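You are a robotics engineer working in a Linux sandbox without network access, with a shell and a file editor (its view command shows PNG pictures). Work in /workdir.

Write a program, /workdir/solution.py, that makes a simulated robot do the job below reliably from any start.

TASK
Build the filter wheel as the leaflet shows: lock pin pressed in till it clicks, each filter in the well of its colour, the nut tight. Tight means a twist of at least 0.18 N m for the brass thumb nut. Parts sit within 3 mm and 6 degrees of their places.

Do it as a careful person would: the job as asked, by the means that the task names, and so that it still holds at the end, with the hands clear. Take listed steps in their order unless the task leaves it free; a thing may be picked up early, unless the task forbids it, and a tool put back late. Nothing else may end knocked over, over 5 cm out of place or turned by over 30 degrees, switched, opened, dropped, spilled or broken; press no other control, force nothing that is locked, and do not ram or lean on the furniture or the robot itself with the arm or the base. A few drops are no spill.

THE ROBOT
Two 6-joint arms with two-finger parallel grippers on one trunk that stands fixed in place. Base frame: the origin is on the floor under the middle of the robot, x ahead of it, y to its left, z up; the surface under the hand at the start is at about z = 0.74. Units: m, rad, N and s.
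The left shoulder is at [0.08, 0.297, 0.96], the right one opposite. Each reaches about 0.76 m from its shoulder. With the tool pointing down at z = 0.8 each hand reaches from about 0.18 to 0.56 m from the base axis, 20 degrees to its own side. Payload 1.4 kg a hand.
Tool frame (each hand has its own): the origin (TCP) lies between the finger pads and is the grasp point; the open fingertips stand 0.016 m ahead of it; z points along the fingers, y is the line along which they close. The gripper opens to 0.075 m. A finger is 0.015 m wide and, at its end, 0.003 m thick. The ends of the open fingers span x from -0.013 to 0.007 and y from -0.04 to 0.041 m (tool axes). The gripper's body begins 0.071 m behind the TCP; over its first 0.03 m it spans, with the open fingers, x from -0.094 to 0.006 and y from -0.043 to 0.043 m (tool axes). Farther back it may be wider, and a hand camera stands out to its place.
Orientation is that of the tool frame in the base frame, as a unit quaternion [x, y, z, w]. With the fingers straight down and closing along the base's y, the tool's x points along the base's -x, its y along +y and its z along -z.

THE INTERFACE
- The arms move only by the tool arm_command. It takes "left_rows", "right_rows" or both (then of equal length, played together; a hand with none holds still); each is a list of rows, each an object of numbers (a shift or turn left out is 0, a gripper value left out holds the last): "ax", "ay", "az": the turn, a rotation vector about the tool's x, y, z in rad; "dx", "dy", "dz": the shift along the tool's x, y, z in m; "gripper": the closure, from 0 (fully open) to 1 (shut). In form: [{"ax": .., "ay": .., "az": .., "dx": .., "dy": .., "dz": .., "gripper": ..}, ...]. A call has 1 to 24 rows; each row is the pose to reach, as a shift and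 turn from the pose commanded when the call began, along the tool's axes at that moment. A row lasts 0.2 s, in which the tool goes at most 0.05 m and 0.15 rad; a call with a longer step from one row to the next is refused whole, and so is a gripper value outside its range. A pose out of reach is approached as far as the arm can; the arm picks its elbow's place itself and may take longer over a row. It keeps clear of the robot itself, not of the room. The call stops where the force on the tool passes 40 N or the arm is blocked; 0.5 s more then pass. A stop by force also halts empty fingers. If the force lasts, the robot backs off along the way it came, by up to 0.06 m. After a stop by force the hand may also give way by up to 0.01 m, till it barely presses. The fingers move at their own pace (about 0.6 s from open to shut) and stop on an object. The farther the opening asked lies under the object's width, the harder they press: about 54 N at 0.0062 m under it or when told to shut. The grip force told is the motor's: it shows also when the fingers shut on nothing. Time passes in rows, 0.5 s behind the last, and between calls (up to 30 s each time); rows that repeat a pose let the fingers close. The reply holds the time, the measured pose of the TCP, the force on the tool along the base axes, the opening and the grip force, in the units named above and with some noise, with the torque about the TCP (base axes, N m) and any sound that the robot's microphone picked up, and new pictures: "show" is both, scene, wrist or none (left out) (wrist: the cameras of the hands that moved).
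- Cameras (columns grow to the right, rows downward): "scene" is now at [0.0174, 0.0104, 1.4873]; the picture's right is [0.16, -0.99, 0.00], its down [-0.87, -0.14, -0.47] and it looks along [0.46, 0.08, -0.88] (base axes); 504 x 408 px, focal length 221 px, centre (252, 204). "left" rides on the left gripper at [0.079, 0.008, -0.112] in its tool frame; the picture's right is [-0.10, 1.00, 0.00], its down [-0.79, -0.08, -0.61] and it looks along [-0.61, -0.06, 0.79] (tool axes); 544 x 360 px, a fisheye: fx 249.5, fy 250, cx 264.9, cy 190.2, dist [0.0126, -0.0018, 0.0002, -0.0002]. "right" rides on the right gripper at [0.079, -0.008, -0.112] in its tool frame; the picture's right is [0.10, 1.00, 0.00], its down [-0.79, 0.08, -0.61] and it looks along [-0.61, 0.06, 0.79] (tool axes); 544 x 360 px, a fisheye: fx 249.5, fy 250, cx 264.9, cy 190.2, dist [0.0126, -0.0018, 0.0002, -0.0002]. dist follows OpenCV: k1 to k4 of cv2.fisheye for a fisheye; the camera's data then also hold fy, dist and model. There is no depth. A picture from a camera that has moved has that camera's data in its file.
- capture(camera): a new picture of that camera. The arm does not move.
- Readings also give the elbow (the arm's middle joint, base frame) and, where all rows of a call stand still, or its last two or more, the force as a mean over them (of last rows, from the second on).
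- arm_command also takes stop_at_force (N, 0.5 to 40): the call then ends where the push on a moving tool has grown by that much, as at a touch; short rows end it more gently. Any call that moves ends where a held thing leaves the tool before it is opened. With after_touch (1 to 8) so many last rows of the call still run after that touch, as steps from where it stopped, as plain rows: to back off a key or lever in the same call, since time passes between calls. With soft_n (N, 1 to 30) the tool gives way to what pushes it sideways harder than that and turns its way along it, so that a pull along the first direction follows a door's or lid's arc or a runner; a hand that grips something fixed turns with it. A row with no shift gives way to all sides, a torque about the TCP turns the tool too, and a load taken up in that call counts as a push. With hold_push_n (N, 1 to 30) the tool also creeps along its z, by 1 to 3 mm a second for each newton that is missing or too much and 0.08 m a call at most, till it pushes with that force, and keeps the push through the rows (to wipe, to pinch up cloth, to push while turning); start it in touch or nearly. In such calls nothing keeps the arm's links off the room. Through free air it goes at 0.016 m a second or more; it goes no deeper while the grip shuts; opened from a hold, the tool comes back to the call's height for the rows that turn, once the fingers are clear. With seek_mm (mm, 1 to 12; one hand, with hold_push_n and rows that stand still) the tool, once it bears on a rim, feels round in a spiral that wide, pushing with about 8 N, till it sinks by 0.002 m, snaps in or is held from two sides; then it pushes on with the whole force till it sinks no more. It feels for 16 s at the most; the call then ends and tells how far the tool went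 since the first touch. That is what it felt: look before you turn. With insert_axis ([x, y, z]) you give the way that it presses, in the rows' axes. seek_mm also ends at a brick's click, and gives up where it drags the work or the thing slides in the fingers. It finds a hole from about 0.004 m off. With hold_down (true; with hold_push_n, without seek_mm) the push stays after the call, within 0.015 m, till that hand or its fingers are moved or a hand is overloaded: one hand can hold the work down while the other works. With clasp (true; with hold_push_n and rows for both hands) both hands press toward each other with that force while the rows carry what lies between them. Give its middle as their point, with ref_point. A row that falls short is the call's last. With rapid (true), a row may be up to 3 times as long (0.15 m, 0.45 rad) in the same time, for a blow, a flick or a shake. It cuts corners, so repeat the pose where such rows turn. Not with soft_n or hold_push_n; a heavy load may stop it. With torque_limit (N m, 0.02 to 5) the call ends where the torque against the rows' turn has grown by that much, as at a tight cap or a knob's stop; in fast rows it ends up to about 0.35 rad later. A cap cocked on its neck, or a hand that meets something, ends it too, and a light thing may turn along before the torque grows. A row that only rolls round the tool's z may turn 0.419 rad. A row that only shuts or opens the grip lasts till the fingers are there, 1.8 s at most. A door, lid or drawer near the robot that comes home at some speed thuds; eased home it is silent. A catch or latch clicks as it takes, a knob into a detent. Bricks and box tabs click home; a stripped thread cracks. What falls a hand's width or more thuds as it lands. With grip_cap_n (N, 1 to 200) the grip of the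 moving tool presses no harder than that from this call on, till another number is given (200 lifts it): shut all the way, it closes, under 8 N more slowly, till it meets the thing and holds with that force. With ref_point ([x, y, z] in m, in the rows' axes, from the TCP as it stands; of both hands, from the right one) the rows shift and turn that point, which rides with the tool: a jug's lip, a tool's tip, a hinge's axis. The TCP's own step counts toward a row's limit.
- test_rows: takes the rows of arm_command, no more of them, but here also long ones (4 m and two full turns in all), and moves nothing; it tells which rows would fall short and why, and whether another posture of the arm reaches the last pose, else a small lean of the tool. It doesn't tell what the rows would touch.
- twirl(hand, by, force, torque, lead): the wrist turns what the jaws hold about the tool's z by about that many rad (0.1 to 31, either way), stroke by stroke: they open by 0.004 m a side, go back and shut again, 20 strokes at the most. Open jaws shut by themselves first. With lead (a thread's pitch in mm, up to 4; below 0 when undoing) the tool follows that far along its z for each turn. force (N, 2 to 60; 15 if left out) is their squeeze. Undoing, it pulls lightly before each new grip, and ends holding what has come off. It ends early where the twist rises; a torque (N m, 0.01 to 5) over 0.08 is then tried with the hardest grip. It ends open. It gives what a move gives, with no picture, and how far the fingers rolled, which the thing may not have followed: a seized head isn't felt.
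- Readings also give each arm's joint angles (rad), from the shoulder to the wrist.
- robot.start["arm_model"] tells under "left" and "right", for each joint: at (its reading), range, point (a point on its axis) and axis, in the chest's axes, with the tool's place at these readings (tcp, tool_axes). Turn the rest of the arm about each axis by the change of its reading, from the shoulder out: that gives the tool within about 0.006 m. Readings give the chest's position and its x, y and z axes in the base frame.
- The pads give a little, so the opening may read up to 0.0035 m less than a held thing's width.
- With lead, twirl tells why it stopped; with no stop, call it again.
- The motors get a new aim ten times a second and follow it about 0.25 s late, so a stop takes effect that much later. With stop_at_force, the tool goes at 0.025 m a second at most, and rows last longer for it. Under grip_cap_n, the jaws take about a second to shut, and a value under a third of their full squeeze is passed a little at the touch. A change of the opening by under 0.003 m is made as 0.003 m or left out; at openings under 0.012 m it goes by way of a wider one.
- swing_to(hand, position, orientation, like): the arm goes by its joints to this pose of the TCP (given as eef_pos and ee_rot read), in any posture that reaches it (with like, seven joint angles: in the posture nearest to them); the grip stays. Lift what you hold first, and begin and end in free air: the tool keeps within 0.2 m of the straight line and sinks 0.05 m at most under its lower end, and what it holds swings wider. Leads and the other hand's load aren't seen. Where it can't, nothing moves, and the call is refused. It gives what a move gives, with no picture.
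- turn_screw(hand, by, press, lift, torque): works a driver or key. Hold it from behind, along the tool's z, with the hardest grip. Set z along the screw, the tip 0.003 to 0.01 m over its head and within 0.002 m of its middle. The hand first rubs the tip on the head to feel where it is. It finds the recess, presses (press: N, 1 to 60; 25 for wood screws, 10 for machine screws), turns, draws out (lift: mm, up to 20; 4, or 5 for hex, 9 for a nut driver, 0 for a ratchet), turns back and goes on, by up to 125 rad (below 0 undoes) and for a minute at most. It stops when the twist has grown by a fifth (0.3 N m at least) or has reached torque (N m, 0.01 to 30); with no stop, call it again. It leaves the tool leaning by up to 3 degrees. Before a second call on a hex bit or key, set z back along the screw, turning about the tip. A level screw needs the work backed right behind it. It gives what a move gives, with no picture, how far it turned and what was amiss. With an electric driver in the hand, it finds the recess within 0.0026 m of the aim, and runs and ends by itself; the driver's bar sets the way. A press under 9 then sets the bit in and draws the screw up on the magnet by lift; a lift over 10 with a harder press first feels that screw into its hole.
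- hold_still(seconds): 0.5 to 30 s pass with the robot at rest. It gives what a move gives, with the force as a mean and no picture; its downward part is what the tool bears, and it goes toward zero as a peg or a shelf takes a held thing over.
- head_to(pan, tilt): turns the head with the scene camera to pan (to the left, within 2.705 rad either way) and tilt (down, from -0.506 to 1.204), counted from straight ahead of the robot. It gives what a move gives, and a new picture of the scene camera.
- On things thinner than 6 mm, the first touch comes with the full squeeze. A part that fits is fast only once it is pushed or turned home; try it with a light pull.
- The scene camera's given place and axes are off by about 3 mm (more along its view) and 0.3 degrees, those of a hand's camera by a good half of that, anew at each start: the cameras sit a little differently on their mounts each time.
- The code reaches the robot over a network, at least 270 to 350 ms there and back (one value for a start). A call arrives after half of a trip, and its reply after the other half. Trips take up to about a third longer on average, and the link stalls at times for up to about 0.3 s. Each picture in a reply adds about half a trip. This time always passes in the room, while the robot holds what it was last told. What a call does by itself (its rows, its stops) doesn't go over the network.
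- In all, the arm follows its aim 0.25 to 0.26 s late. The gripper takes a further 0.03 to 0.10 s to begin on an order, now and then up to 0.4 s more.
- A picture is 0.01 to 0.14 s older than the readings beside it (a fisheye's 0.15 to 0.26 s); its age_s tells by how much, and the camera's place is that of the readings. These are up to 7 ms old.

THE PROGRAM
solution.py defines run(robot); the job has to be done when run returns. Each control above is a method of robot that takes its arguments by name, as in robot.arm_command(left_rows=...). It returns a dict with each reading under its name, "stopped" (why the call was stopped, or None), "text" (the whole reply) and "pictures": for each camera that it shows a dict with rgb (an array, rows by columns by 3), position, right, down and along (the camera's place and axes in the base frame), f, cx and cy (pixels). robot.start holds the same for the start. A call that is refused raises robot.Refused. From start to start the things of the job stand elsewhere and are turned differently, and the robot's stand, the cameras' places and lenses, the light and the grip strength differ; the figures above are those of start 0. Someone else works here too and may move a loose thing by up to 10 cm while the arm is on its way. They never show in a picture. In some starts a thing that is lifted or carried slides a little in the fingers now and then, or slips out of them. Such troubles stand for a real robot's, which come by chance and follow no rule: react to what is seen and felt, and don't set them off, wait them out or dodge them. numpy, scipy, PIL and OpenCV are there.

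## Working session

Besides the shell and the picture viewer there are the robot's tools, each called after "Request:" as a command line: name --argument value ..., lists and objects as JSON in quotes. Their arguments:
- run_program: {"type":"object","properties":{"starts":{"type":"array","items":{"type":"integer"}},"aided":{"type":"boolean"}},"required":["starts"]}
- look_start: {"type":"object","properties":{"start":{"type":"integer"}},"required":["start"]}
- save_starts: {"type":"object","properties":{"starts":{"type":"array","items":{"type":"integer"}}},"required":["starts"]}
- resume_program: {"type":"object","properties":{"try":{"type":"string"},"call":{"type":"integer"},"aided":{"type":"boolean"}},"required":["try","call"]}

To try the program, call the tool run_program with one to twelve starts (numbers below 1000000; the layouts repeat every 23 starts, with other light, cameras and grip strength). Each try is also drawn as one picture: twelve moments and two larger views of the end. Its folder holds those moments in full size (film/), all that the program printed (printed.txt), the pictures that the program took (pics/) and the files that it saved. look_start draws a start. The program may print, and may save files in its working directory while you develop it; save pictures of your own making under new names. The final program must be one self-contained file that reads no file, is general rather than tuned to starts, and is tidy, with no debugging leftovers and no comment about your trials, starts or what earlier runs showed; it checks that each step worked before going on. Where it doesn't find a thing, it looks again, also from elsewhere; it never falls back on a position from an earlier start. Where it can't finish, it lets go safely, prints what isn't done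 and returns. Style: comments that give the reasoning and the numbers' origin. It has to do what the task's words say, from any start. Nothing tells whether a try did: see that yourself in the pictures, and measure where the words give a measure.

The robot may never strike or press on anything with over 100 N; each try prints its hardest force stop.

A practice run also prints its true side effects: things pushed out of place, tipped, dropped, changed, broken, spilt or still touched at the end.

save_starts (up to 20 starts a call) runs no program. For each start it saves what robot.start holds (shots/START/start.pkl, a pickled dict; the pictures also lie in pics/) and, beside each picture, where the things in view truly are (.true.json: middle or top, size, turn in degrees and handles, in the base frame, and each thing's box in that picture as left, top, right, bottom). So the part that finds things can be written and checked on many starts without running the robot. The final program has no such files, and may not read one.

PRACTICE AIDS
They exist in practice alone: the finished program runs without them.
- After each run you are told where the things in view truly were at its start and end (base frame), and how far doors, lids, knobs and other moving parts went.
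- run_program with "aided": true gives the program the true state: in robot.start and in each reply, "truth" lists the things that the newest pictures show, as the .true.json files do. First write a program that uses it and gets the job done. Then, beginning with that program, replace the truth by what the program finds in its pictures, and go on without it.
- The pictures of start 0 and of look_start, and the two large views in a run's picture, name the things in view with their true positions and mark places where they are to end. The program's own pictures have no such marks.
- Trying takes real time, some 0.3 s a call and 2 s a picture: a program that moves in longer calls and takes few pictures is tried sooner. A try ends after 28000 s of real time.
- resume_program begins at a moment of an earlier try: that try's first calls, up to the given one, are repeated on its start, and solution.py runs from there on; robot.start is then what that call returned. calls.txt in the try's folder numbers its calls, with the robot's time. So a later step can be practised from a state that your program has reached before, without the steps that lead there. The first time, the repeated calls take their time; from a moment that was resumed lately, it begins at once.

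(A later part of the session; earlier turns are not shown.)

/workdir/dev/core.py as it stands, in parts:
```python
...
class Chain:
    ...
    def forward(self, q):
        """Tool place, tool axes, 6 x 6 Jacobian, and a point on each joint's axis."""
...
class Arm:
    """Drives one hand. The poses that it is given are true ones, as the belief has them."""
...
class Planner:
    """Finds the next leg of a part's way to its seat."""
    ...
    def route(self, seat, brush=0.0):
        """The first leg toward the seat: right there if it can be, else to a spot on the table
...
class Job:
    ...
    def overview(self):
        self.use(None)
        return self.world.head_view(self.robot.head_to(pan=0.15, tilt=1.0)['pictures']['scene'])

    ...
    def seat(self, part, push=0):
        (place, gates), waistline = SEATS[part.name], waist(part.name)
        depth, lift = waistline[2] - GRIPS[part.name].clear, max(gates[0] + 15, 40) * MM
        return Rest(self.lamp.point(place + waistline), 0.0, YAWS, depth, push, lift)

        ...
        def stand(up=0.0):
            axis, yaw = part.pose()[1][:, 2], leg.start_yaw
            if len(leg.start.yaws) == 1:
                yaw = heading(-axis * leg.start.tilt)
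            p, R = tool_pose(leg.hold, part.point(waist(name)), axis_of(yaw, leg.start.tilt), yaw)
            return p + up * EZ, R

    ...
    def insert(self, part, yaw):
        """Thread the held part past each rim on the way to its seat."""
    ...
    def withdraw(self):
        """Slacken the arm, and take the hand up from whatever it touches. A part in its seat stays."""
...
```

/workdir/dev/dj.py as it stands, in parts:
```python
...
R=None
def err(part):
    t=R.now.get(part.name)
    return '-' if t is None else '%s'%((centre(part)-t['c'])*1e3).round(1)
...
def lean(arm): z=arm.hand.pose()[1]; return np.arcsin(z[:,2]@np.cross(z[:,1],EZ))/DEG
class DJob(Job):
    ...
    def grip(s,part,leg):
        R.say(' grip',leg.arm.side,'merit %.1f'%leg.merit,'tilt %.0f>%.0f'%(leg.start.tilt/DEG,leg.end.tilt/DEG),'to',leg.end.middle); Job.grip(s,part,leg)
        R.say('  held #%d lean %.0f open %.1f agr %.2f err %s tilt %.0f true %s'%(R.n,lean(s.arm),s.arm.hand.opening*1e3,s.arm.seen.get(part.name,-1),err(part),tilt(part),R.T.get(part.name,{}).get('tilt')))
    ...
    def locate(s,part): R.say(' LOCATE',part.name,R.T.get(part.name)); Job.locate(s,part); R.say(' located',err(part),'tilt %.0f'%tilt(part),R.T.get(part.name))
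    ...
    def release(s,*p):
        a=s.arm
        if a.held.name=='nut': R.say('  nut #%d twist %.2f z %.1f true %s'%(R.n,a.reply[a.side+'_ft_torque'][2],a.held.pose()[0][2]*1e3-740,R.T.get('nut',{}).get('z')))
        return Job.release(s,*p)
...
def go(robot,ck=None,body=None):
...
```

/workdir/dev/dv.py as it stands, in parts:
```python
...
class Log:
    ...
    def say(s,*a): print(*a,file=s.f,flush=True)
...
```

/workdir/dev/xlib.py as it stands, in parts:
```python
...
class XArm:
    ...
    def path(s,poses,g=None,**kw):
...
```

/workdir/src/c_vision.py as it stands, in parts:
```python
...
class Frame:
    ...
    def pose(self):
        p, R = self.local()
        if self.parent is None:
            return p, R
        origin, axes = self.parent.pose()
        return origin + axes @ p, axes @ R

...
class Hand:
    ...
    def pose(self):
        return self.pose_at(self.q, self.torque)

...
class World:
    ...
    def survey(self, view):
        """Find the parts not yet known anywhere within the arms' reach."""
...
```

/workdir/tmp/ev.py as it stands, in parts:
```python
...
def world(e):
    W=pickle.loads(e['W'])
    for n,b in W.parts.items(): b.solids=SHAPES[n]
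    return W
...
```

View /workdir/tmp/c.png

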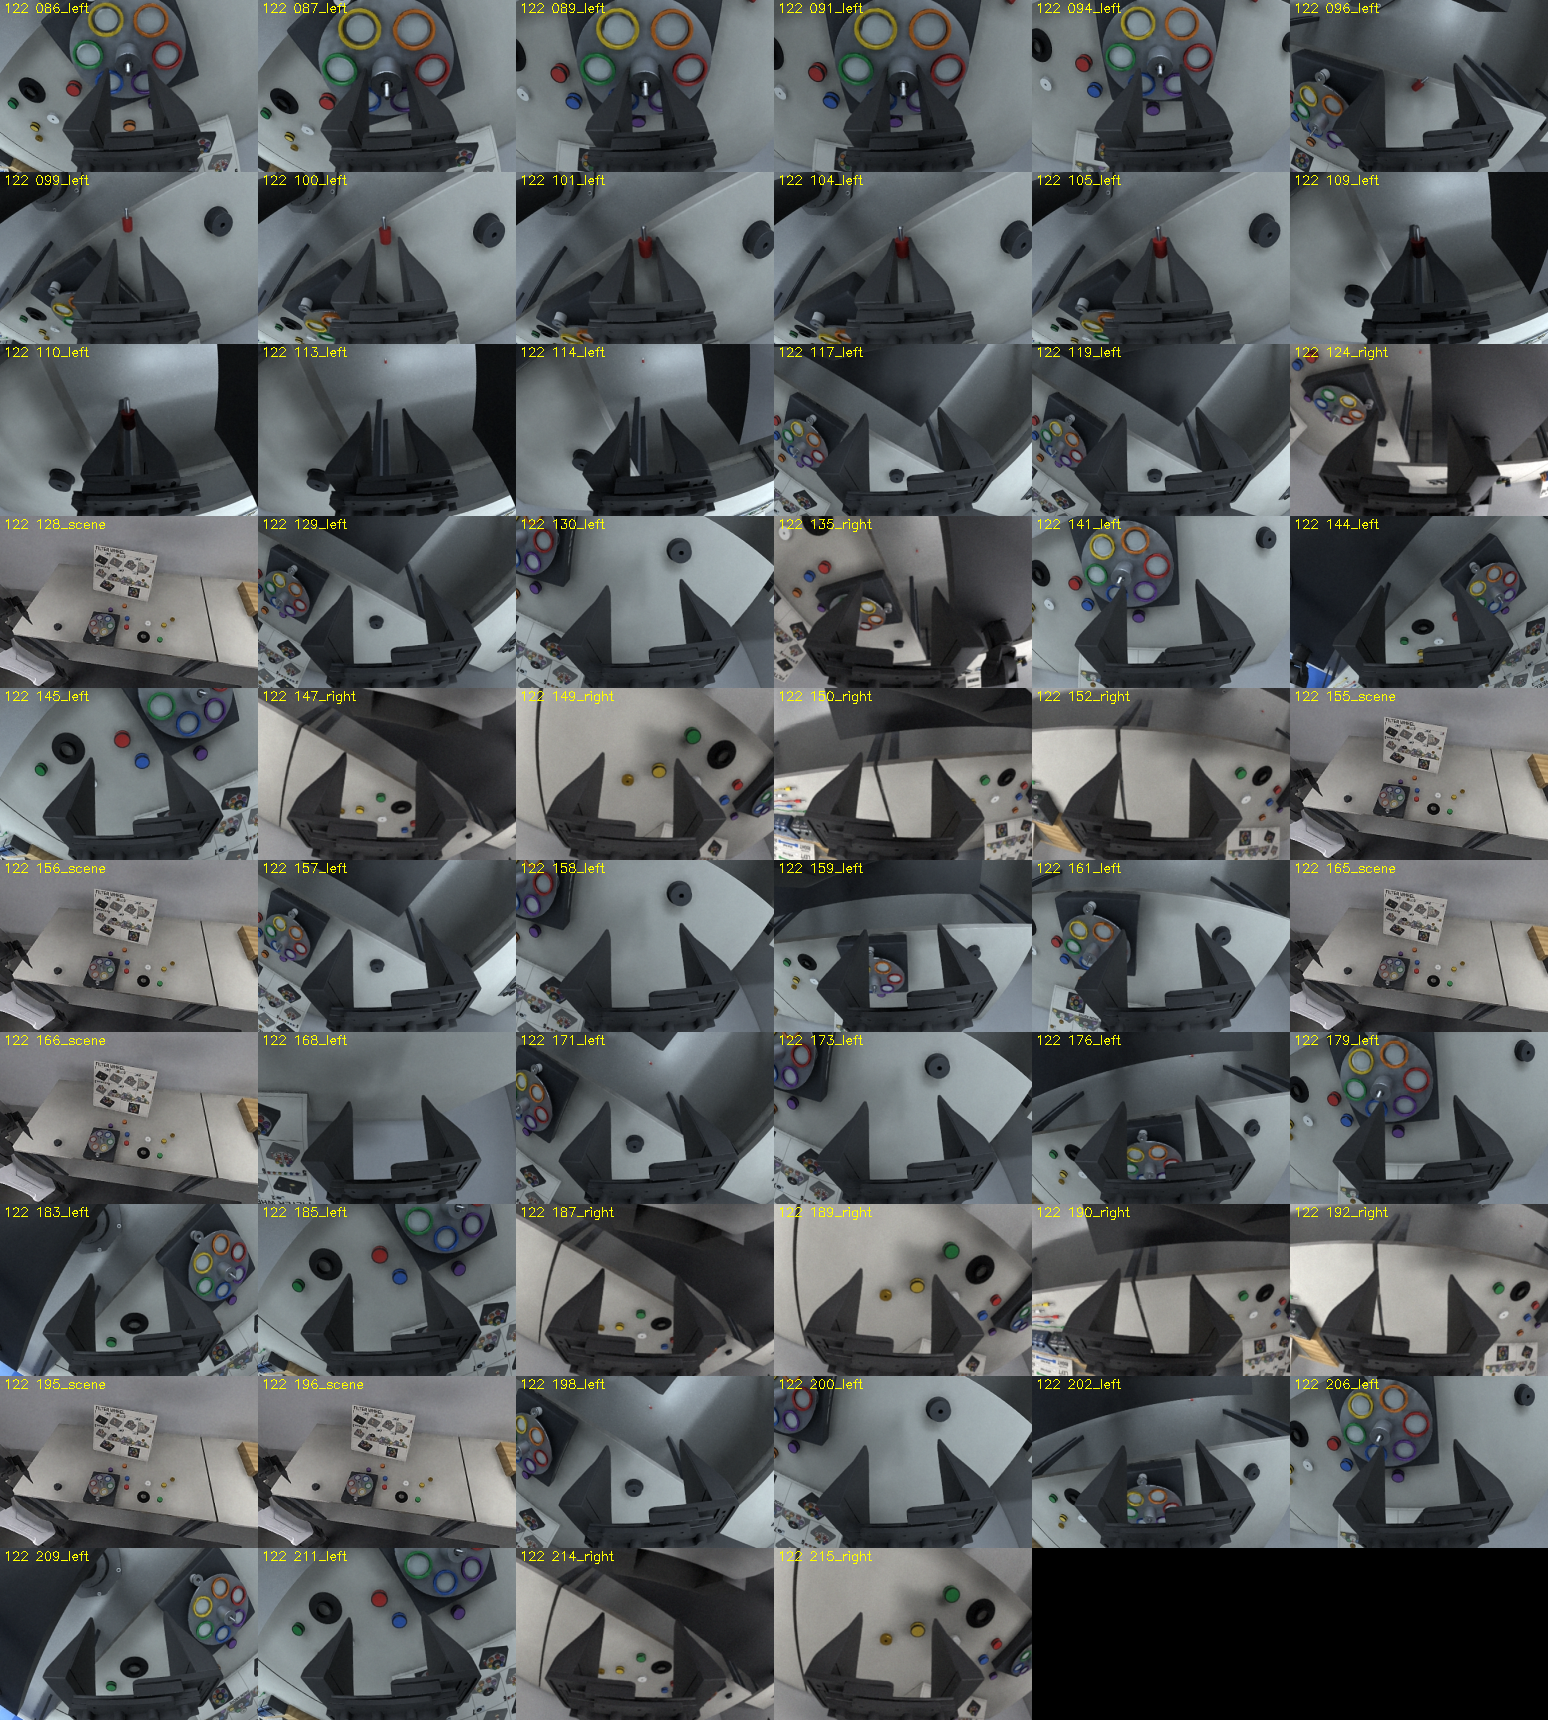

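View /workdir/tmp/a.png

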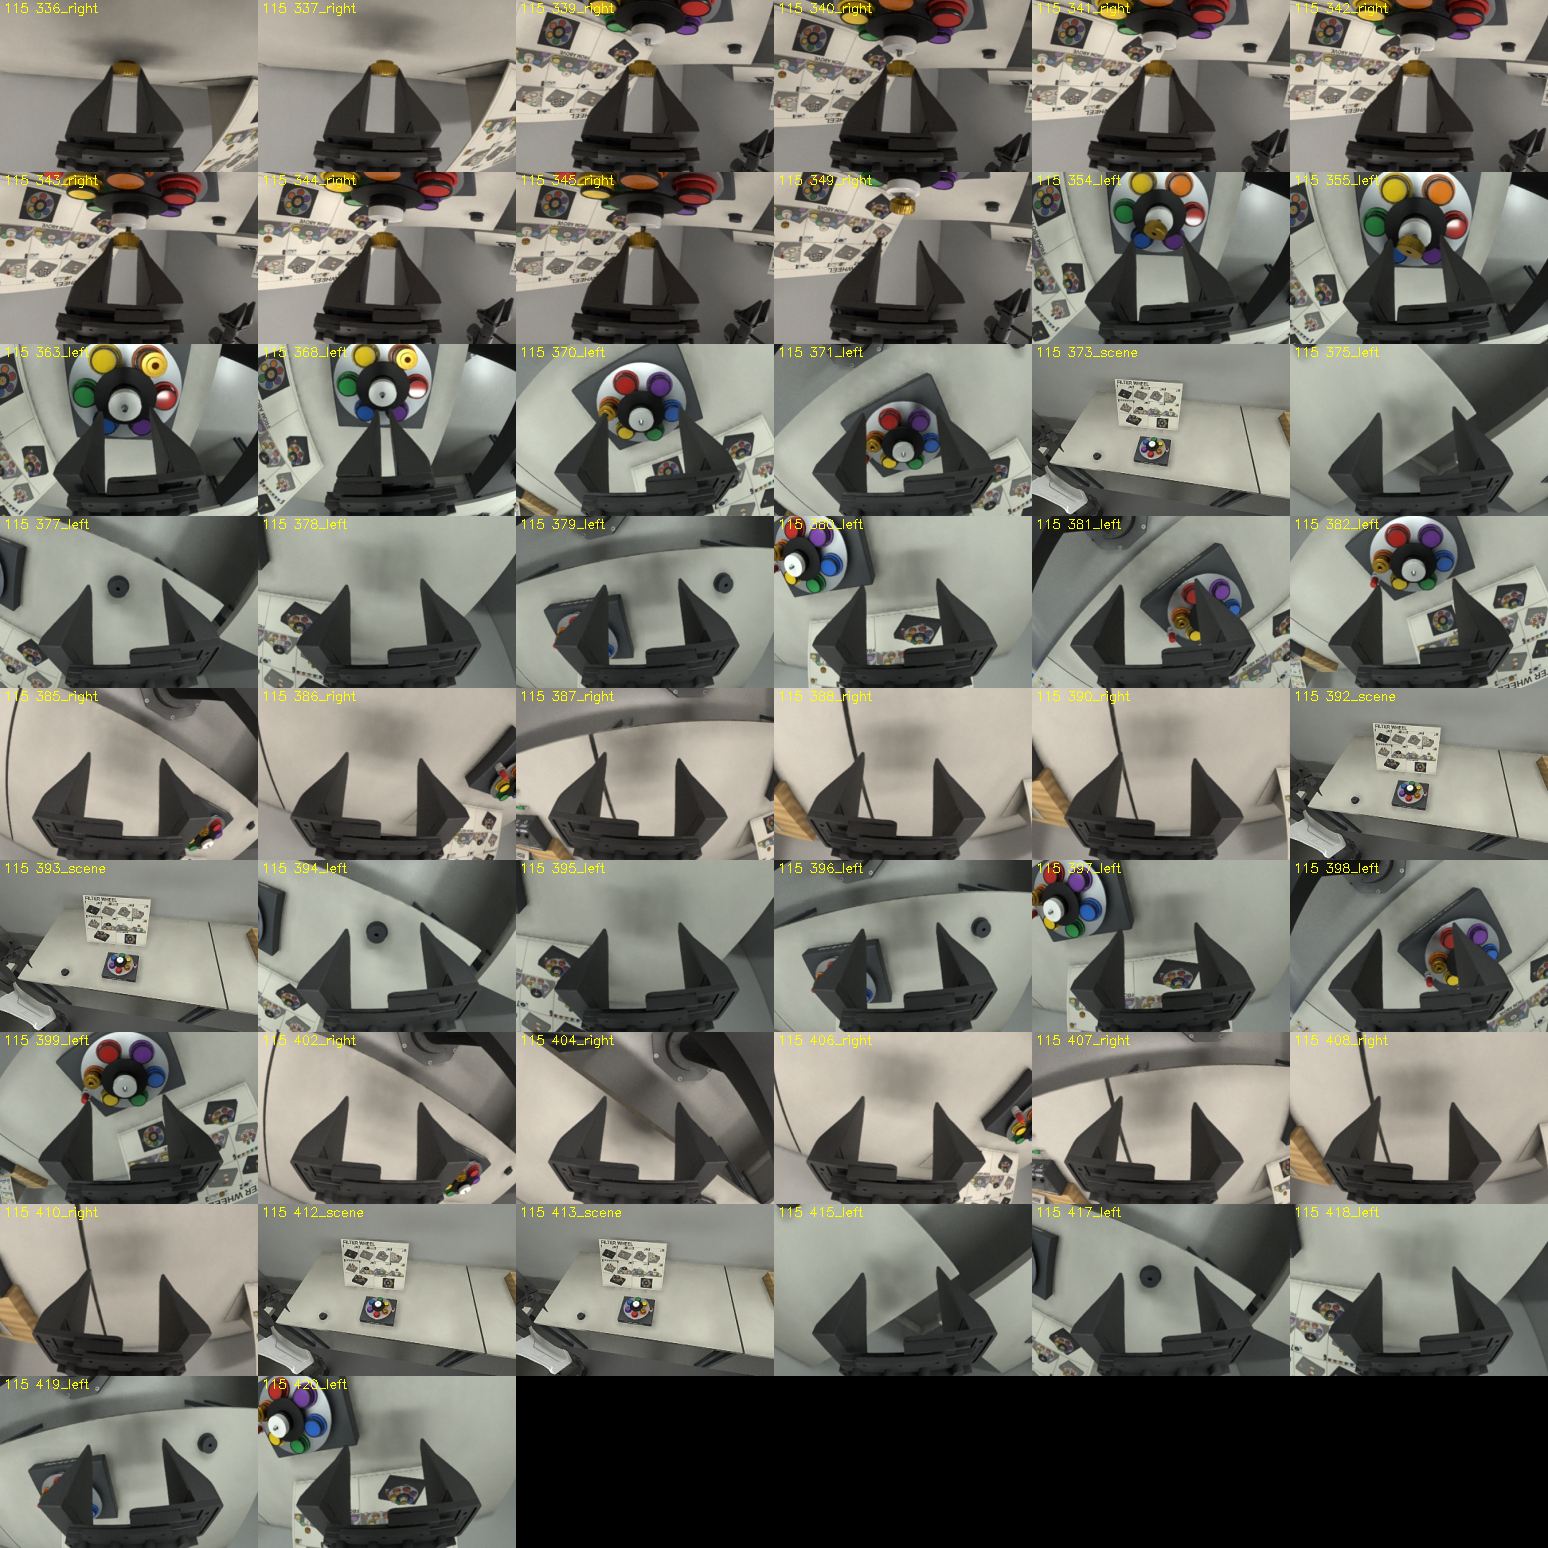

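```bash
cd /workdir; cat > solution.py <<'EOF'
import sys; sys.path.insert(0,'/workdir/dev')
from dj import *
def body(job,R):
    job.world.survey(job.overview())
    part=job.parts['purple']; job.locate(job.lamp)
    send=Arm.send
    def logged(s,path,*a,**k):
        r=send(s,path,*a,**k); p=s.chain.forward(s.aim)[0]-s.chain.forward(s.hand.q)[0]
        R.say('   send',len(path),'aim-q',((s.aim-s.hand.q)*1e3).round(),'lag',(p*1e3).round(1),'pose',(s.hand.pose()[0]*1e3).round(1),s.reply[s.side+'_ft_force']); return r
    Arm.send=logged
    clamp=job.clamp
    def c(part,stand):
        try: clamp(part,stand)
        finally: R.say('   miss',((stand()[0]-job.arm.hand.pose()[0])*1e3).round(1),'err',err(part),'table',job.world.table.pose()[0]*1e3,'lean',lean(job.arm))
    job.clamp=c
    for name in ('nut',):
        part=job.parts[name]; job.locate(part)
        leg=Planner(job.arms,part).route(job.seat(part))
        try: job.grip(part,leg); job.release()
        except Trouble as e: R.say(e)
        job.withdraw()
def run(robot):
    go(robot,body=body)
EOF
grep -n "floor" src/c_vision.py; awk '/def head_view/,/def survey/' src/c_vision.py; awk '/def search/,/def inspectXX/' src/c_vision.py | head -150
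```

```text
206:    floor = 0.05 + 0.08 * colour.max(-1, keepdims=True)
207:    return (np.log(colour + floor) @ mix).astype(np.float32)
554:        self.lay(self.parts['floor'], np.array([edge + 5 * MM, 0, 0]), 0)
558:        if not self.parts['floor'].known:
560:        low, high = np.array([self.parts['floor'].p[0] - 0.01, -0.5]), np.array([0.85, 0.75])
597:            if near and body not in apart and body.name != 'floor':
633:            found = None if body.name in ('hand', 'floor', 'leaflet') else self.spot(view, scene, k)
    def head_view(self, picture):
        self.head.put(None, picture['position'], camera_axes(picture), spreads(3, 4, 0.3, 0.3))
        return View(picture, self.head)

    def scene(self, view=None):
        things = [part for part in self.parts.values() if part.known]
        if view is not None and view.camera.parent is not None:
            things.append(view.camera.parent)
        return [(thing, *thing.pose()) for thing in things]

    @staticmethod
    def resting(name, place, yaw, tilt):
        """A part's pose over the table, when it rests on a level surface at this place."""
        R = rot(yaw * EZ) @ rot(-tilt * EY)
        return (place + underside(name, tilt) * EZ - R @ waist(name) if tilt else place), R

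    def lay(self, part, place, yaw, tilt=0.0):
        """Take it that a part rests there. On top of other things it may well be askew."""
        part.loose = spreads(10, 0.1, 0.1, 10) if place[2] == 0 else spreads(6, 5, 12, 12)
        part.put(self.table, *self.resting(part.name, place, yaw, tilt), part.loose)
        part.known = True

    def grasp(self, part, hand):
        """Shut jaws have centred the part and squared its axis; it may yet pivot or slide in them."""
        # The pin is too light to pivot, and blur makes its small head look turned by some degrees.
        pivot = 0.15 * DEG if part.name == 'pin' else 1 * DEG
        part.attach(hand, np.array([0.4 * MM, 2 * MM, 0.4 * MM, 2 * DEG, pivot, 2 * DEG]))
        part.loose = np.array([3 * MM, 0.3 * MM, 3 * MM, 1 * DEG, 8 * pivot, 1 * DEG])
        p, R = part.local()
        lever, H = R @ waist(part.name), np.zeros((2, len(self.belief.x)))
        H[:, part.slot] = np.r_[EY, np.cross(lever, EY)], np.r_[0 * EY, np.cross(R[:, 2], EY)]
        miss = -np.array([p[1] + lever[1], R[1, 2]])
        self.belief.P = self.belief.solve(self.belief.x.copy(), H, miss, np.array([0.2 * MM, 0.5 * DEG]) ** -2)

    def candidates(self, view, part, low, high, tilt=0.0, level=0.0):
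        """Search a rectangle for a part resting at a level over the table: a list of Finds."""
        eye, top = view.camera.pose()[0], self.table.pose()[0]
        p, R = self.resting(part.name, level * EZ, 0, tilt)
        height = top[2] + (level if part.name == 'leaflet' else (p + R @ part.middle)[2])
        turns = part.name in ('lamp', 'turret') or np.sin(tilt) > 0.5
        yaws = (np.arange(-18, 19, 3) if part.name == 'leaflet' else np.arange(0, 360, 10 if turns else 360)) * DEG
        around = [thing for thing in self.scene(view) if thing[0] is not part and thing[0] not in self.riders(part)]

        def staged(place, yaw, others=()):
            p, R = self.resting(part.name, np.r_[place[:2], level], yaw, tilt)
            riders = [(body, p + top + R @ body.local()[0], R @ body.local()[1]) for body in self.riders(part)]
            return [(part, p + top, R), *riders, *(around if level else others)]

        def free(place):
            return self.room(np.r_[place[:2], height][None], part, *self.riders(part))[0]

        def peaks(place, drawn, reach, count):
            agreement, shifts = view.match(*drawn[:3], reach)
            tops = (agreement == cv2.dilate(agreement, np.ones((5, 5)))) & (agreement > 0.25)
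            order = np.argsort(-agreement[tops])[:count]
            rays = view.rays(view.project(np.array([*place[:2], height])) + shifts[tops][order])
            return zip(agreement[tops][order], eye + rays * (height - eye[2]) / rays[:, 2:])

        # A part looks much the same over a tile that is a quarter of its distance wide.
        tile = 0.25 * np.linalg.norm(np.r_[(low + high) / 2, height] - eye)
        counts = np.ceil((high - low) / tile).astype(int)
        rough = []
        for index in np.ndindex(*counts):
            place = low + (np.array(index) + 0.5) * (high - low) / counts
            drawn = [d for d in (view.template(staged(place, yaw), 0) for yaw in yaws[::3]) if d is not None]
            drawn = [d for d in drawn if d[0].shape == drawn[0][0].shape]
            if drawn:
                blend = drawn[0][0], np.mean([d[1] for d in drawn], 0), np.max([d[2] for d in drawn], 0)
                scale = np.abs(view.slopes(np.array([[*place, height]]))[0, :, :2]).sum(1).max()
                rough += [(score, spot) for score, spot in peaks(place, blend, 0.55 * tile * scale, 4)
                          if np.all((spot[:2] > low) & (spot[:2] < high))]
        found, tried = [], []
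        for _, spot in sorted(rough, key=lambda entry: -entry[0]):
            fresh = all(np.linalg.norm(spot - old) > min(part.span, 0.06) for old in tried)
            if len(tried) < (4 if part.span > 0.06 else 14) and fresh and free(spot) > 0:
                tried.append(spot)
                drawn = [(view.template(staged(spot, yaw, around), 0), yaw) for yaw in yaws]
                fits = [Find(score, np.r_[place[:2], level], yaw, tilt) for d, yaw in drawn if d and d[3] > 0.4
                        for score, place in peaks(spot, d, 0.12 * np.ptp(d[0][0, :, 0]) + 2, 1)]
                if fits:
                    best = max(fits, key=lambda fit: fit.score)
                    found.append(best._replace(score=view.evidence(staged(best.place, best.yaw, around), 0)))
        # It has to lie clear of the other things, and on top of something.
        return sorted((find for find in found if free(find.place) > 2 * MM
                       and (not level or self.room((find.place + top)[None], part)[0] < 8 * MM)),
                      key=lambda find: -find.score)

    def riders(self, part):
        return [body for body in self.parts.values() if body.parent is part and body.known]

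    def search(self, view, part, centre, reach):
        """Look for a part around a point, also fallen over or lying on the lamp; best Find first."""
        tilts = dict(lamp=[0], turret=[0], keeper=[0], pin=[90], nut=[0, 90, 180]).get(part.name, [0, 90])
        lamp, places = self.parts['lamp'], [(0.0, centre[:2] - reach, centre[:2] + reach)]
        if lamp.known and part is not lamp:
            low = np.maximum(centre[:2] - reach, lamp.pose()[0][:2] - 0.11)
            high = np.minimum(centre[:2] + reach, lamp.pose()[0][:2] + 0.11)
            levels = [38 * MM] + [level for name, level in (('turret', 59 * MM), ('keeper', 74 * MM))
                                  if self.parts[name].parent is lamp]
            places += [(level, low, high) for level in levels if np.all(high > low)]
        return sorted((find for (level, low, high), tilt in itertools.product(places, tilts)
                       for find in self.candidates(view, part, low, high, tilt * DEG, level)),
                      key=lambda find: -find.score)

    def shows(self, view, part):
        """How strongly (up to 1) a picture shows the part where it is believed to be."""
        scene = self.scene(view)
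        return view.evidence(scene, [thing[0] for thing in scene].index(part))

    def identify(self, view, part):
        """Which loose part this is: cells differ in colour, the washer from the diffuser by its bore."""
        names = [name for name in next((group for group in TWINS if part.name in group), [part.name])
                 if name == part.name or self.parts[name].parent is not self.parts['lamp']]
        scene = self.scene(view)
        drawn = view.template(scene, [thing[0] for thing in scene].index(part))
        if drawn and part.name in TINTS:
            chroma = np.linalg.norm(drawn[1][..., 1:], axis=2) * drawn[2]
            hue = np.median(sample(view.features, drawn[0])[chroma > 0.8 * chroma.max(), 1:], axis=0)
            return max(names, key=lambda name: unit(features(np.array(TINTS[name]))[1:]) @ hue)
        if drawn and 'washer' in names and len(names) > 1 and abs(part.pose()[1][2, 2]) > 0.9:
            face = crown(part) + np.stack(np.meshgrid(np.arange(-12, 13), np.arange(-12, 13), 0), -1)[:, :, 0] * MM
            shade = blur(sample(view.features, view.project(face))[..., 0], 1)
            pit = cv2.morphologyEx(shade, cv2.MORPH_BLACKHAT, np.ones((11, 11)))[7:-7, 7:-7].max()
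            return 'washer' if pit > 0.4 else 'diffuser'
        return part.name

    def exchange(self, part, twin):
        """Two parts have been taken for each other."""
        for field in ('slot', 'parent', 'p', 'R', 'known', 'loose'):
            mine, theirs = getattr(part, field), getattr(twin, field)
            setattr(part, field, theirs)
            setattr(twin, field, mine)

    def face_pin(self, view):
        """The pin's head looks alike both ways round; turn it to where the shaft's streaks show."""
        pin = self.parts['pin']
        middle, axis = pin.point(waist('pin')), pin.pose()[1][:, 2]
        across = unit(np.cross(axis, middle - view.camera.pose()[0]))
        along, aside = np.meshgrid(np.linspace(13, 21, 9) * MM, np.linspace(-5, 5, 21) * MM)

        def streaks(way):
            pixels = view.project(middle + along[..., None] * way + aside[..., None] * across)
            steps = np.diff(np.median(sample(view.features, pixels)[..., 0], axis=1))
            return np.abs(steps).sum() - abs(steps.sum())       # a plain edge counts for nothing

        if streaks(axis) > streaks(-axis):
            p, R = pin.local()
            pin.put(pin.parent, p + 2 * R @ waist('pin'), R @ rot(np.pi * EX), spreads(1, 1, 1, 3))

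    def find_table_edge(self, view):
        """The table's front edge is the step from dark to bright that runs along the base's y."""
        x, y = np.meshgrid(np.arange(0.12, 0.5, 0.002), np.arange(-0.25, 0.45, 0.01))
        ground = sample(view.light, view.project(np.dstack([x, y, np.full_like(x, TABLE)])))
        profile = np.median(np.minimum(ground.mean(2), 1.0), axis=0)
        edge = x[0, 2 + np.argmax(profile[4:] - profile[:-4])]
        self.lay(self.parts['floor'], np.array([edge + 5 * MM, 0, 0]), 0)

    def survey(self, view):
    def search(self, view, part, centre, reach):
        """Look for a part around a point, also fallen over or lying on the lamp; best Find first."""
        tilts = dict(lamp=[0], turret=[0], keeper=[0], pin=[90], nut=[0, 90, 180]).get(part.name, [0, 90])
        lamp, places = self.parts['lamp'], [(0.0, centre[:2] - reach, centre[:2] + reach)]
        if lamp.known and part is not lamp:
            low = np.maximum(centre[:2] - reach, lamp.pose()[0][:2] - 0.11)
            high = np.minimum(centre[:2] + reach, lamp.pose()[0][:2] + 0.11)
            levels = [38 * MM] + [level for name, level in (('turret', 59 * MM), ('keeper', 74 * MM))
                                  if self.parts[name].parent is lamp]
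            places += [(level, low, high) for level in levels if np.all(high > low)]
        return sorted((find for (level, low, high), tilt in itertools.product(places, tilts)
                       for find in self.candidates(view, part, low, high, tilt * DEG, level)),
                      key=lambda find: -find.score)

    def shows(self, view, part):
        """How strongly (up to 1) a picture shows the part where it is believed to be."""
        scene = self.scene(view)
        return view.evidence(scene, [thing[0] for thing in scene].index(part))

    def identify(self, view, part):
        """Which loose part this is: cells differ in colour, the washer from the diffuser by its bore."""
        names = [name for name in next((group for group in TWINS if part.name in group), [part.name])
                 if name == part.name or self.parts[name].parent is not self.parts['lamp']]
        scene = self.scene(view)
        drawn = view.template(scene, [thing[0] for thing in scene].index(part))
        if drawn and part.name in TINTS:
            chroma = np.linalg.norm(drawn[1][..., 1:], axis=2) * drawn[2]
            hue = np.median(sample(view.features, drawn[0])[chroma > 0.8 * chroma.max(), 1:], axis=0)
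            return max(names, key=lambda name: unit(features(np.array(TINTS[name]))[1:]) @ hue)
        if drawn and 'washer' in names and len(names) > 1 and abs(part.pose()[1][2, 2]) > 0.9:
            face = crown(part) + np.stack(np.meshgrid(np.arange(-12, 13), np.arange(-12, 13), 0), -1)[:, :, 0] * MM
            shade = blur(sample(view.features, view.project(face))[..., 0], 1)
            pit = cv2.morphologyEx(shade, cv2.MORPH_BLACKHAT, np.ones((11, 11)))[7:-7, 7:-7].max()
            return 'washer' if pit > 0.4 else 'diffuser'
        return part.name

    def exchange(self, part, twin):
        """Two parts have been taken for each other."""
        for field in ('slot', 'parent', 'p', 'R', 'known', 'loose'):
            mine, theirs = getattr(part, field), getattr(twin, field)
            setattr(part, field, theirs)
            setattr(twin, field, mine)

    def face_pin(self, view):
        """The pin's head looks alike both ways round; turn it to where the shaft's streaks show."""
        pin = self.parts['pin']
        middle, axis = pin.point(waist('pin')), pin.pose()[1][:, 2]
        across = unit(np.cross(axis, middle - view.camera.pose()[0]))
        along, aside = np.meshgrid(np.linspace(13, 21, 9) * MM, np.linspace(-5, 5, 21) * MM)

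        def streaks(way):
            pixels = view.project(middle + along[..., None] * way + aside[..., None] * across)
            steps = np.diff(np.median(sample(view.features, pixels)[..., 0], axis=1))
            return np.abs(steps).sum() - abs(steps.sum())       # a plain edge counts for nothing

        if streaks(axis) > streaks(-axis):
            p, R = pin.local()
            pin.put(pin.parent, p + 2 * R @ waist('pin'), R @ rot(np.pi * EX), spreads(1, 1, 1, 3))

    def find_table_edge(self, view):
        """The table's front edge is the step from dark to bright that runs along the base's y."""
        x, y = np.meshgrid(np.arange(0.12, 0.5, 0.002), np.arange(-0.25, 0.45, 0.01))
        ground = sample(view.light, view.project(np.dstack([x, y, np.full_like(x, TABLE)])))
        profile = np.median(np.minimum(ground.mean(2), 1.0), axis=0)
        edge = x[0, 2 + np.argmax(profile[4:] - profile[:-4])]
        self.lay(self.parts['floor'], np.array([edge + 5 * MM, 0, 0]), 0)

    def survey(self, view):
        """Find the parts not yet known anywhere within the arms' reach."""
        if not self.parts['floor'].known:
            self.find_table_edge(view)
        low, high = np.array([self.parts['floor'].p[0] - 0.01, -0.5]), np.array([0.85, 0.75])
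        for name in ('lamp', 'turret', 'leaflet'):
            part = self.parts[name]
            found = [] if part.known else self.candidates(view, part, low, high)
            if found and found[0].score > (0.25 if name == 'leaflet' else 0.45):
                self.lay(part, *found[0][1:])
        small = [part for part in self.parts.values() if not part.known and part.span < 0.06]
        for _ in range(2):      # a faint part stands out once the spots of the others are taken
            self.share_out(view, [part for part in small if not part.known], low, high)
        self.observe(view)
        for part in small:
            if part.known and part.name in TINTS:
                self.exchange(part, self.parts[self.identify(view, part)])

    def share_out(self, view, wanted, low, high):
        """The small parts resemble each other, so the spots found are assigned to them as a whole."""
        spots, offers = [], {}
        for i, part in enumerate(wanted):
            for find in self.candidates(view, part, low, high, 90 * DEG * (part.name == 'pin')):
                if find.score > 0.45:
                    near = [j for j, spot in enumerate(spots) if np.linalg.norm(spot - find.place) < 16 * MM]
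                    spots += [] if near else [find.place]
                    offers.setdefault((i, near[0] if near else len(spots) - 1), find)
        worth = np.zeros((len(wanted), len(spots)))
        for pair, find in offers.items():
            worth[pair] = find.score ** 3
        for pair in zip(*linear_sum_assignment(-worth)):
            if pair in offers:
                self.lay(wanted[pair[0]], *offers[pair][1:])

    def room(self, points, *apart):
        """How far each point is from the nearest known thing, those named left out."""
        room = np.full(len(points), np.inf)
        centre = points.mean(0)
        extent = np.linalg.norm(points - centre, axis=1).max()
        for body, p, R in self.scene():
            near = np.linalg.norm(p + R @ body.middle - centre) < body.span + extent + 0.05
            if near and body not in apart and body.name != 'floor':
                local = (points - p) @ R
                room = np.minimum(room, np.min([solid.gap(local) for solid in body.solids], axis=0))
        return room

    def clearance(self, p, R, spheres, *apart):
        """Least distance of spheres on a tool with this pose from the robot, the table and the things."""
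        points = p + spheres[:, :3] @ R.T
        room = [self.room(points, *apart), TRUNK.gap(points), points[:, 2] - self.table.pose()[0][2]]
        return np.min(room - spheres[:, 3])

    def spot(self, view, scene, k):
        """Match the scene's k-th body near its place. Gives the agreement, the sensitivities of
        its place in the picture, its miss there, and that miss's spread in px; or None."""
        body, p, R = scene[k]
        drawn = view.template(scene, k)
        if drawn is None or drawn[3] < 0.3:
            return None
        centre = (p + R @ body.middle)[None]
        H = view.sensitivity(body, np.repeat(centre, 2, 0), view.slopes(centre)[0])
        doubt = 3 * np.sqrt(np.linalg.eigvalsh(H @ self.belief.P @ H.T)[-1]) + 4
        reach = min(doubt + 0.5 * np.linalg.norm(H[:, body.slot] * body.loose), 70)
        agreement, shifts = view.match(*drawn[:3], reach, shaded=body.name not in PALE)
        # Things mostly stay put: a match far from the expected place has to be clearly better.
        merit = agreement + 0.1 * np.exp(-np.sum(shifts ** 2, axis=2) / doubt ** 2)
        best = np.unravel_index(merit.argmax(), merit.shape)
        step = shifts[0, 1, 0] - shifts[0, 0, 0]
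        return agreement[best], H, shifts[best], 0.6 * step + 0.1 * np.linalg.norm(shifts[best]) + 0.3

    def observe(self, view):
        """Bring the belief into line with a picture.

        Gives each part's agreement with it, for the parts that should be in plain view."""
        belief, scene = self.belief, self.scene(view)
        agreements, spotted = {}, {}
        for k, (body, _, _) in enumerate(scene):
            found = None if body.name in ('hand', 'floor', 'leaflet') else self.spot(view, scene, k)
            if found:
                agreements[body.name] = found[0]
                if found[0] > (0.65 if body.parent is view.camera.parent else 0.5):
                    spotted[body] = found[1:]
        self.sort_out(spotted)
```

Request:
run_program --starts '[118]' --aided true

```text
start 118: the program ran to its end; ended at 82 s after 24 calls; force stops 0; side effects: none; picture: runs/075_start118/film.png
truly, at the start (base frame, m): filter viewer lamp middle [0.529, 0.069, 0.792], turned -84.0 degrees; opal diffuser middle [0.463, 0.498, 0.746], turned -121.0 degrees; brass collar middle [0.421, 0.294, 0.747], turned 22.0 degrees; filter turret middle [0.581, 0.322, 0.757], turned 103.0 degrees; red filter cell middle [0.41, -0.203, 0.748], turned -71.0 degrees; orange filter cell middle [0.567, -0.267, 0.748], turned 70.0 degrees; yellow filter cell middle [0.396, -0.015, 0.748], turned 12.0 degrees; green filter cell middle [0.467, -0.371, 0.748], turned -11.0 degrees; blue filter cell middle [0.682, -0.007, 0.748], turned 61.0 degrees; purple filter cell middle [0.533, -0.177, 0.748], turned 178.0 degrees; keeper ring middle [0.448, -0.105, 0.747], turned -89.0 degrees; thick washer middle [0.757, -0.159, 0.745], turned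 -62.0 degrees; brass thumb nut middle [0.675, -0.098, 0.747], turned -96.0 degrees; lock pin middle [0.384, 0.157, 0.747], turned -121.0 degrees; pin holder middle [0.425, 0.425, 0.75], turned -90.0 degrees
truly, at the end (base frame, m): filter viewer lamp middle [0.529, 0.069, 0.792], turned -84.0 degrees; opal diffuser middle [0.463, 0.498, 0.746], turned -121.0 degrees; brass collar middle [0.421, 0.294, 0.747], turned 22.0 degrees; filter turret middle [0.581, 0.322, 0.757], turned 103.0 degrees; red filter cell middle [0.41, -0.203, 0.748], turned -71.0 degrees; orange filter cell middle [0.567, -0.267, 0.748], turned 70.0 degrees; yellow filter cell middle [0.396, -0.015, 0.748], turned 12.0 degrees; green filter cell middle [0.467, -0.371, 0.748], turned -11.0 degrees; blue filter cell middle [0.682, -0.007, 0.748], turned 61.0 degrees; purple filter cell middle [0.533, -0.177, 0.748], turned 178.0 degrees; keeper ring middle [0.448, -0.105, 0.747], turned -89.0 degrees; thick washer middle [0.757, -0.159, 0.745], turned -62.0 degrees; brass thumb nut middle [0.675, -0.098, 0.747], turned -96.0 degrees; lock pin middle [0.384, 0.157, 0.747], turned -121.0 degrees; leaflet middle [0.837, 0.141, 0.873], turned -87.0 degrees; pin holder middle [0.425, 0.425, 0.75], turned -90.0 degrees
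ok 0
```

```bash
cd /workdir; cp tmp/sol_073.py solution.py; ./L 075
```

```text
 LOCATE lamp {'c': array([0.53, 0.07, 0.79]), 'yaw': -84.0, 'tilt': 0, 'z': [0.74, 0.844]}
  inspect #5 0.81 [523.54  78.59   0.  ] tilt 0
 located [ 0.5  0.6 -0.3] tilt 0 {'c': array([0.53, 0.07, 0.79]), 'yaw': -84.0, 'tilt': 0, 'z': [0.74, 0.844]}
 LOCATE nut {'c': array([ 0.68, -0.1 ,  0.75]), 'yaw': -96.0, 'tilt': 0, 'z': [0.74, 0.755]}
   send 22 aim-q [-6. -4.  2.  1. -2.  2.] lag [-1.3  0.2  0.6] pose [235.  506.6 999.5] [1.4, 0.1, 0.4]
   send 21 aim-q [ 5.  5. -3.  0.  4.  1.] lag [-0.   1.7 -1.6] pose [ 488.8 -179.2  928. ] [-1.7, -0.2, -0.2]
  inspect #9 0.94 [675.27 -97.97   0.  ] tilt 0
   send 11 aim-q [ 1.  2.  2. -3. -6.  3.] lag [-0.7  1.6 -1.6] pose [ 570.9 -144.3  839.8] [-4.9, -0.7, -0.6]
   send 4 aim-q [ 2.  8.  6. -7. -5.  5.] lag [-1.8  1.5 -5.7] pose [ 572.2 -145.1  820.4] [0.7, -0.1, 0.5]
 located [0.7 0.1 0.2] tilt 0 {'c': array([ 0.68, -0.1 ,  0.75]), 'yaw': -96.0, 'tilt': 0, 'z': [0.74, 0.755]}
 grip right merit 2.2 tilt 0>0 to [0.53 0.07 0.85]
   send 4 aim-q [ -0. -16.  10.  -8.  -2.   1.] lag [1.2 0.5 5.7] pose [ 571.1 -145.6  832.7] [1.2, -0.5, -0.5]
   send 13 aim-q [  3.   7.   7. -10.   9.   2.] lag [-1.1  0.3 -5.8] pose [668.9 -99.7 847.2] [-2.3, -1.3, 0.2]
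   send 4 aim-q [  3.   5.  11. -12.   9.   2.] lag [-1.4  0.3 -5.3] pose [668.  -98.6 825.1] [0.1, 0.4, -0.1]
   send 6 aim-q [ 1.  8.  2. -5.  6.  0.] lag [-1.  -0.5 -5.2] pose [668.8 -98.5 790.8] [0.0, 0.3, 0.9]
   send 13 aim-q [ 0. -1. -4. -1.  4.  1.] lag [1.6 0.  2.5] pose [665.3 -98.  757.8] [0.2, 0.8, -0.2]
   send 13 aim-q [-3. -4.  0.  0. -2.  2.] lag [ 1.1 -1.4  2.1] pose [666.3 -98.  758.6] [-4.2, -2.2, 1.8]
   send 4 aim-q [-1. -4.  7. -9. -2.  2.] lag [ 0.5 -0.3  1.1] pose [667.  -99.3 759.6] [-1.2, -1.2, 0.0]
   miss [0.4 0.  1.1] err [ 0.3  0.2 -0.8] table [ -0.    -0.   739.65] lean 49.668836918907836
   send 1 aim-q [-1. -3.  6. -8. -1.  2.] lag [ 0.5 -0.3  1.1] pose [666.9 -99.  759.7] [-1.3, -0.3, 0.2]
  held #19 lean 50 open 26.1 agr 0.72 err [ 0.3  0.4 -0.6] tilt 0 true 0
  nut #19 twist -0.03 z -0.1 true [0.74, 0.755]
   send 4 aim-q [-0. -0.  1. -1. -1. -1.] lag [-0.  -0.  -0.1] pose [666.9 -99.  759.8] [0.9, -0.4, 0.1]
   send 4 aim-q [-0. -0.  1. -1. -1. -1.] lag [-0.  -0.  -0.1] pose [666.9 -99.  759.8] [0.3, -0.3, -0.7]
   send 4 aim-q [0. 0. 0. 0. 0. 0.] lag [0. 0. 0.] pose [666.9 -99.  759.8] [1.5, 0.1, 0.6]
   send 6 aim-q [  0. -10.  -6.   8.   1.   1.] lag [1.9 0.5 7.6] pose [664.8 -99.8 791.9] [1.0, -0.9, -0.7]
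END ok done 0 calls 24 real 92 | col [-233.1  -83.9  -38. ] t0 dif [-431.5   31.2  -38. ] t0 tur [-234.3   79.4  -52. ] t0 pin [-188.7 -135.   -51.5] t90 pur [292.1   4.3 -56.2] t0 blu [138.6 118.2 -5
```

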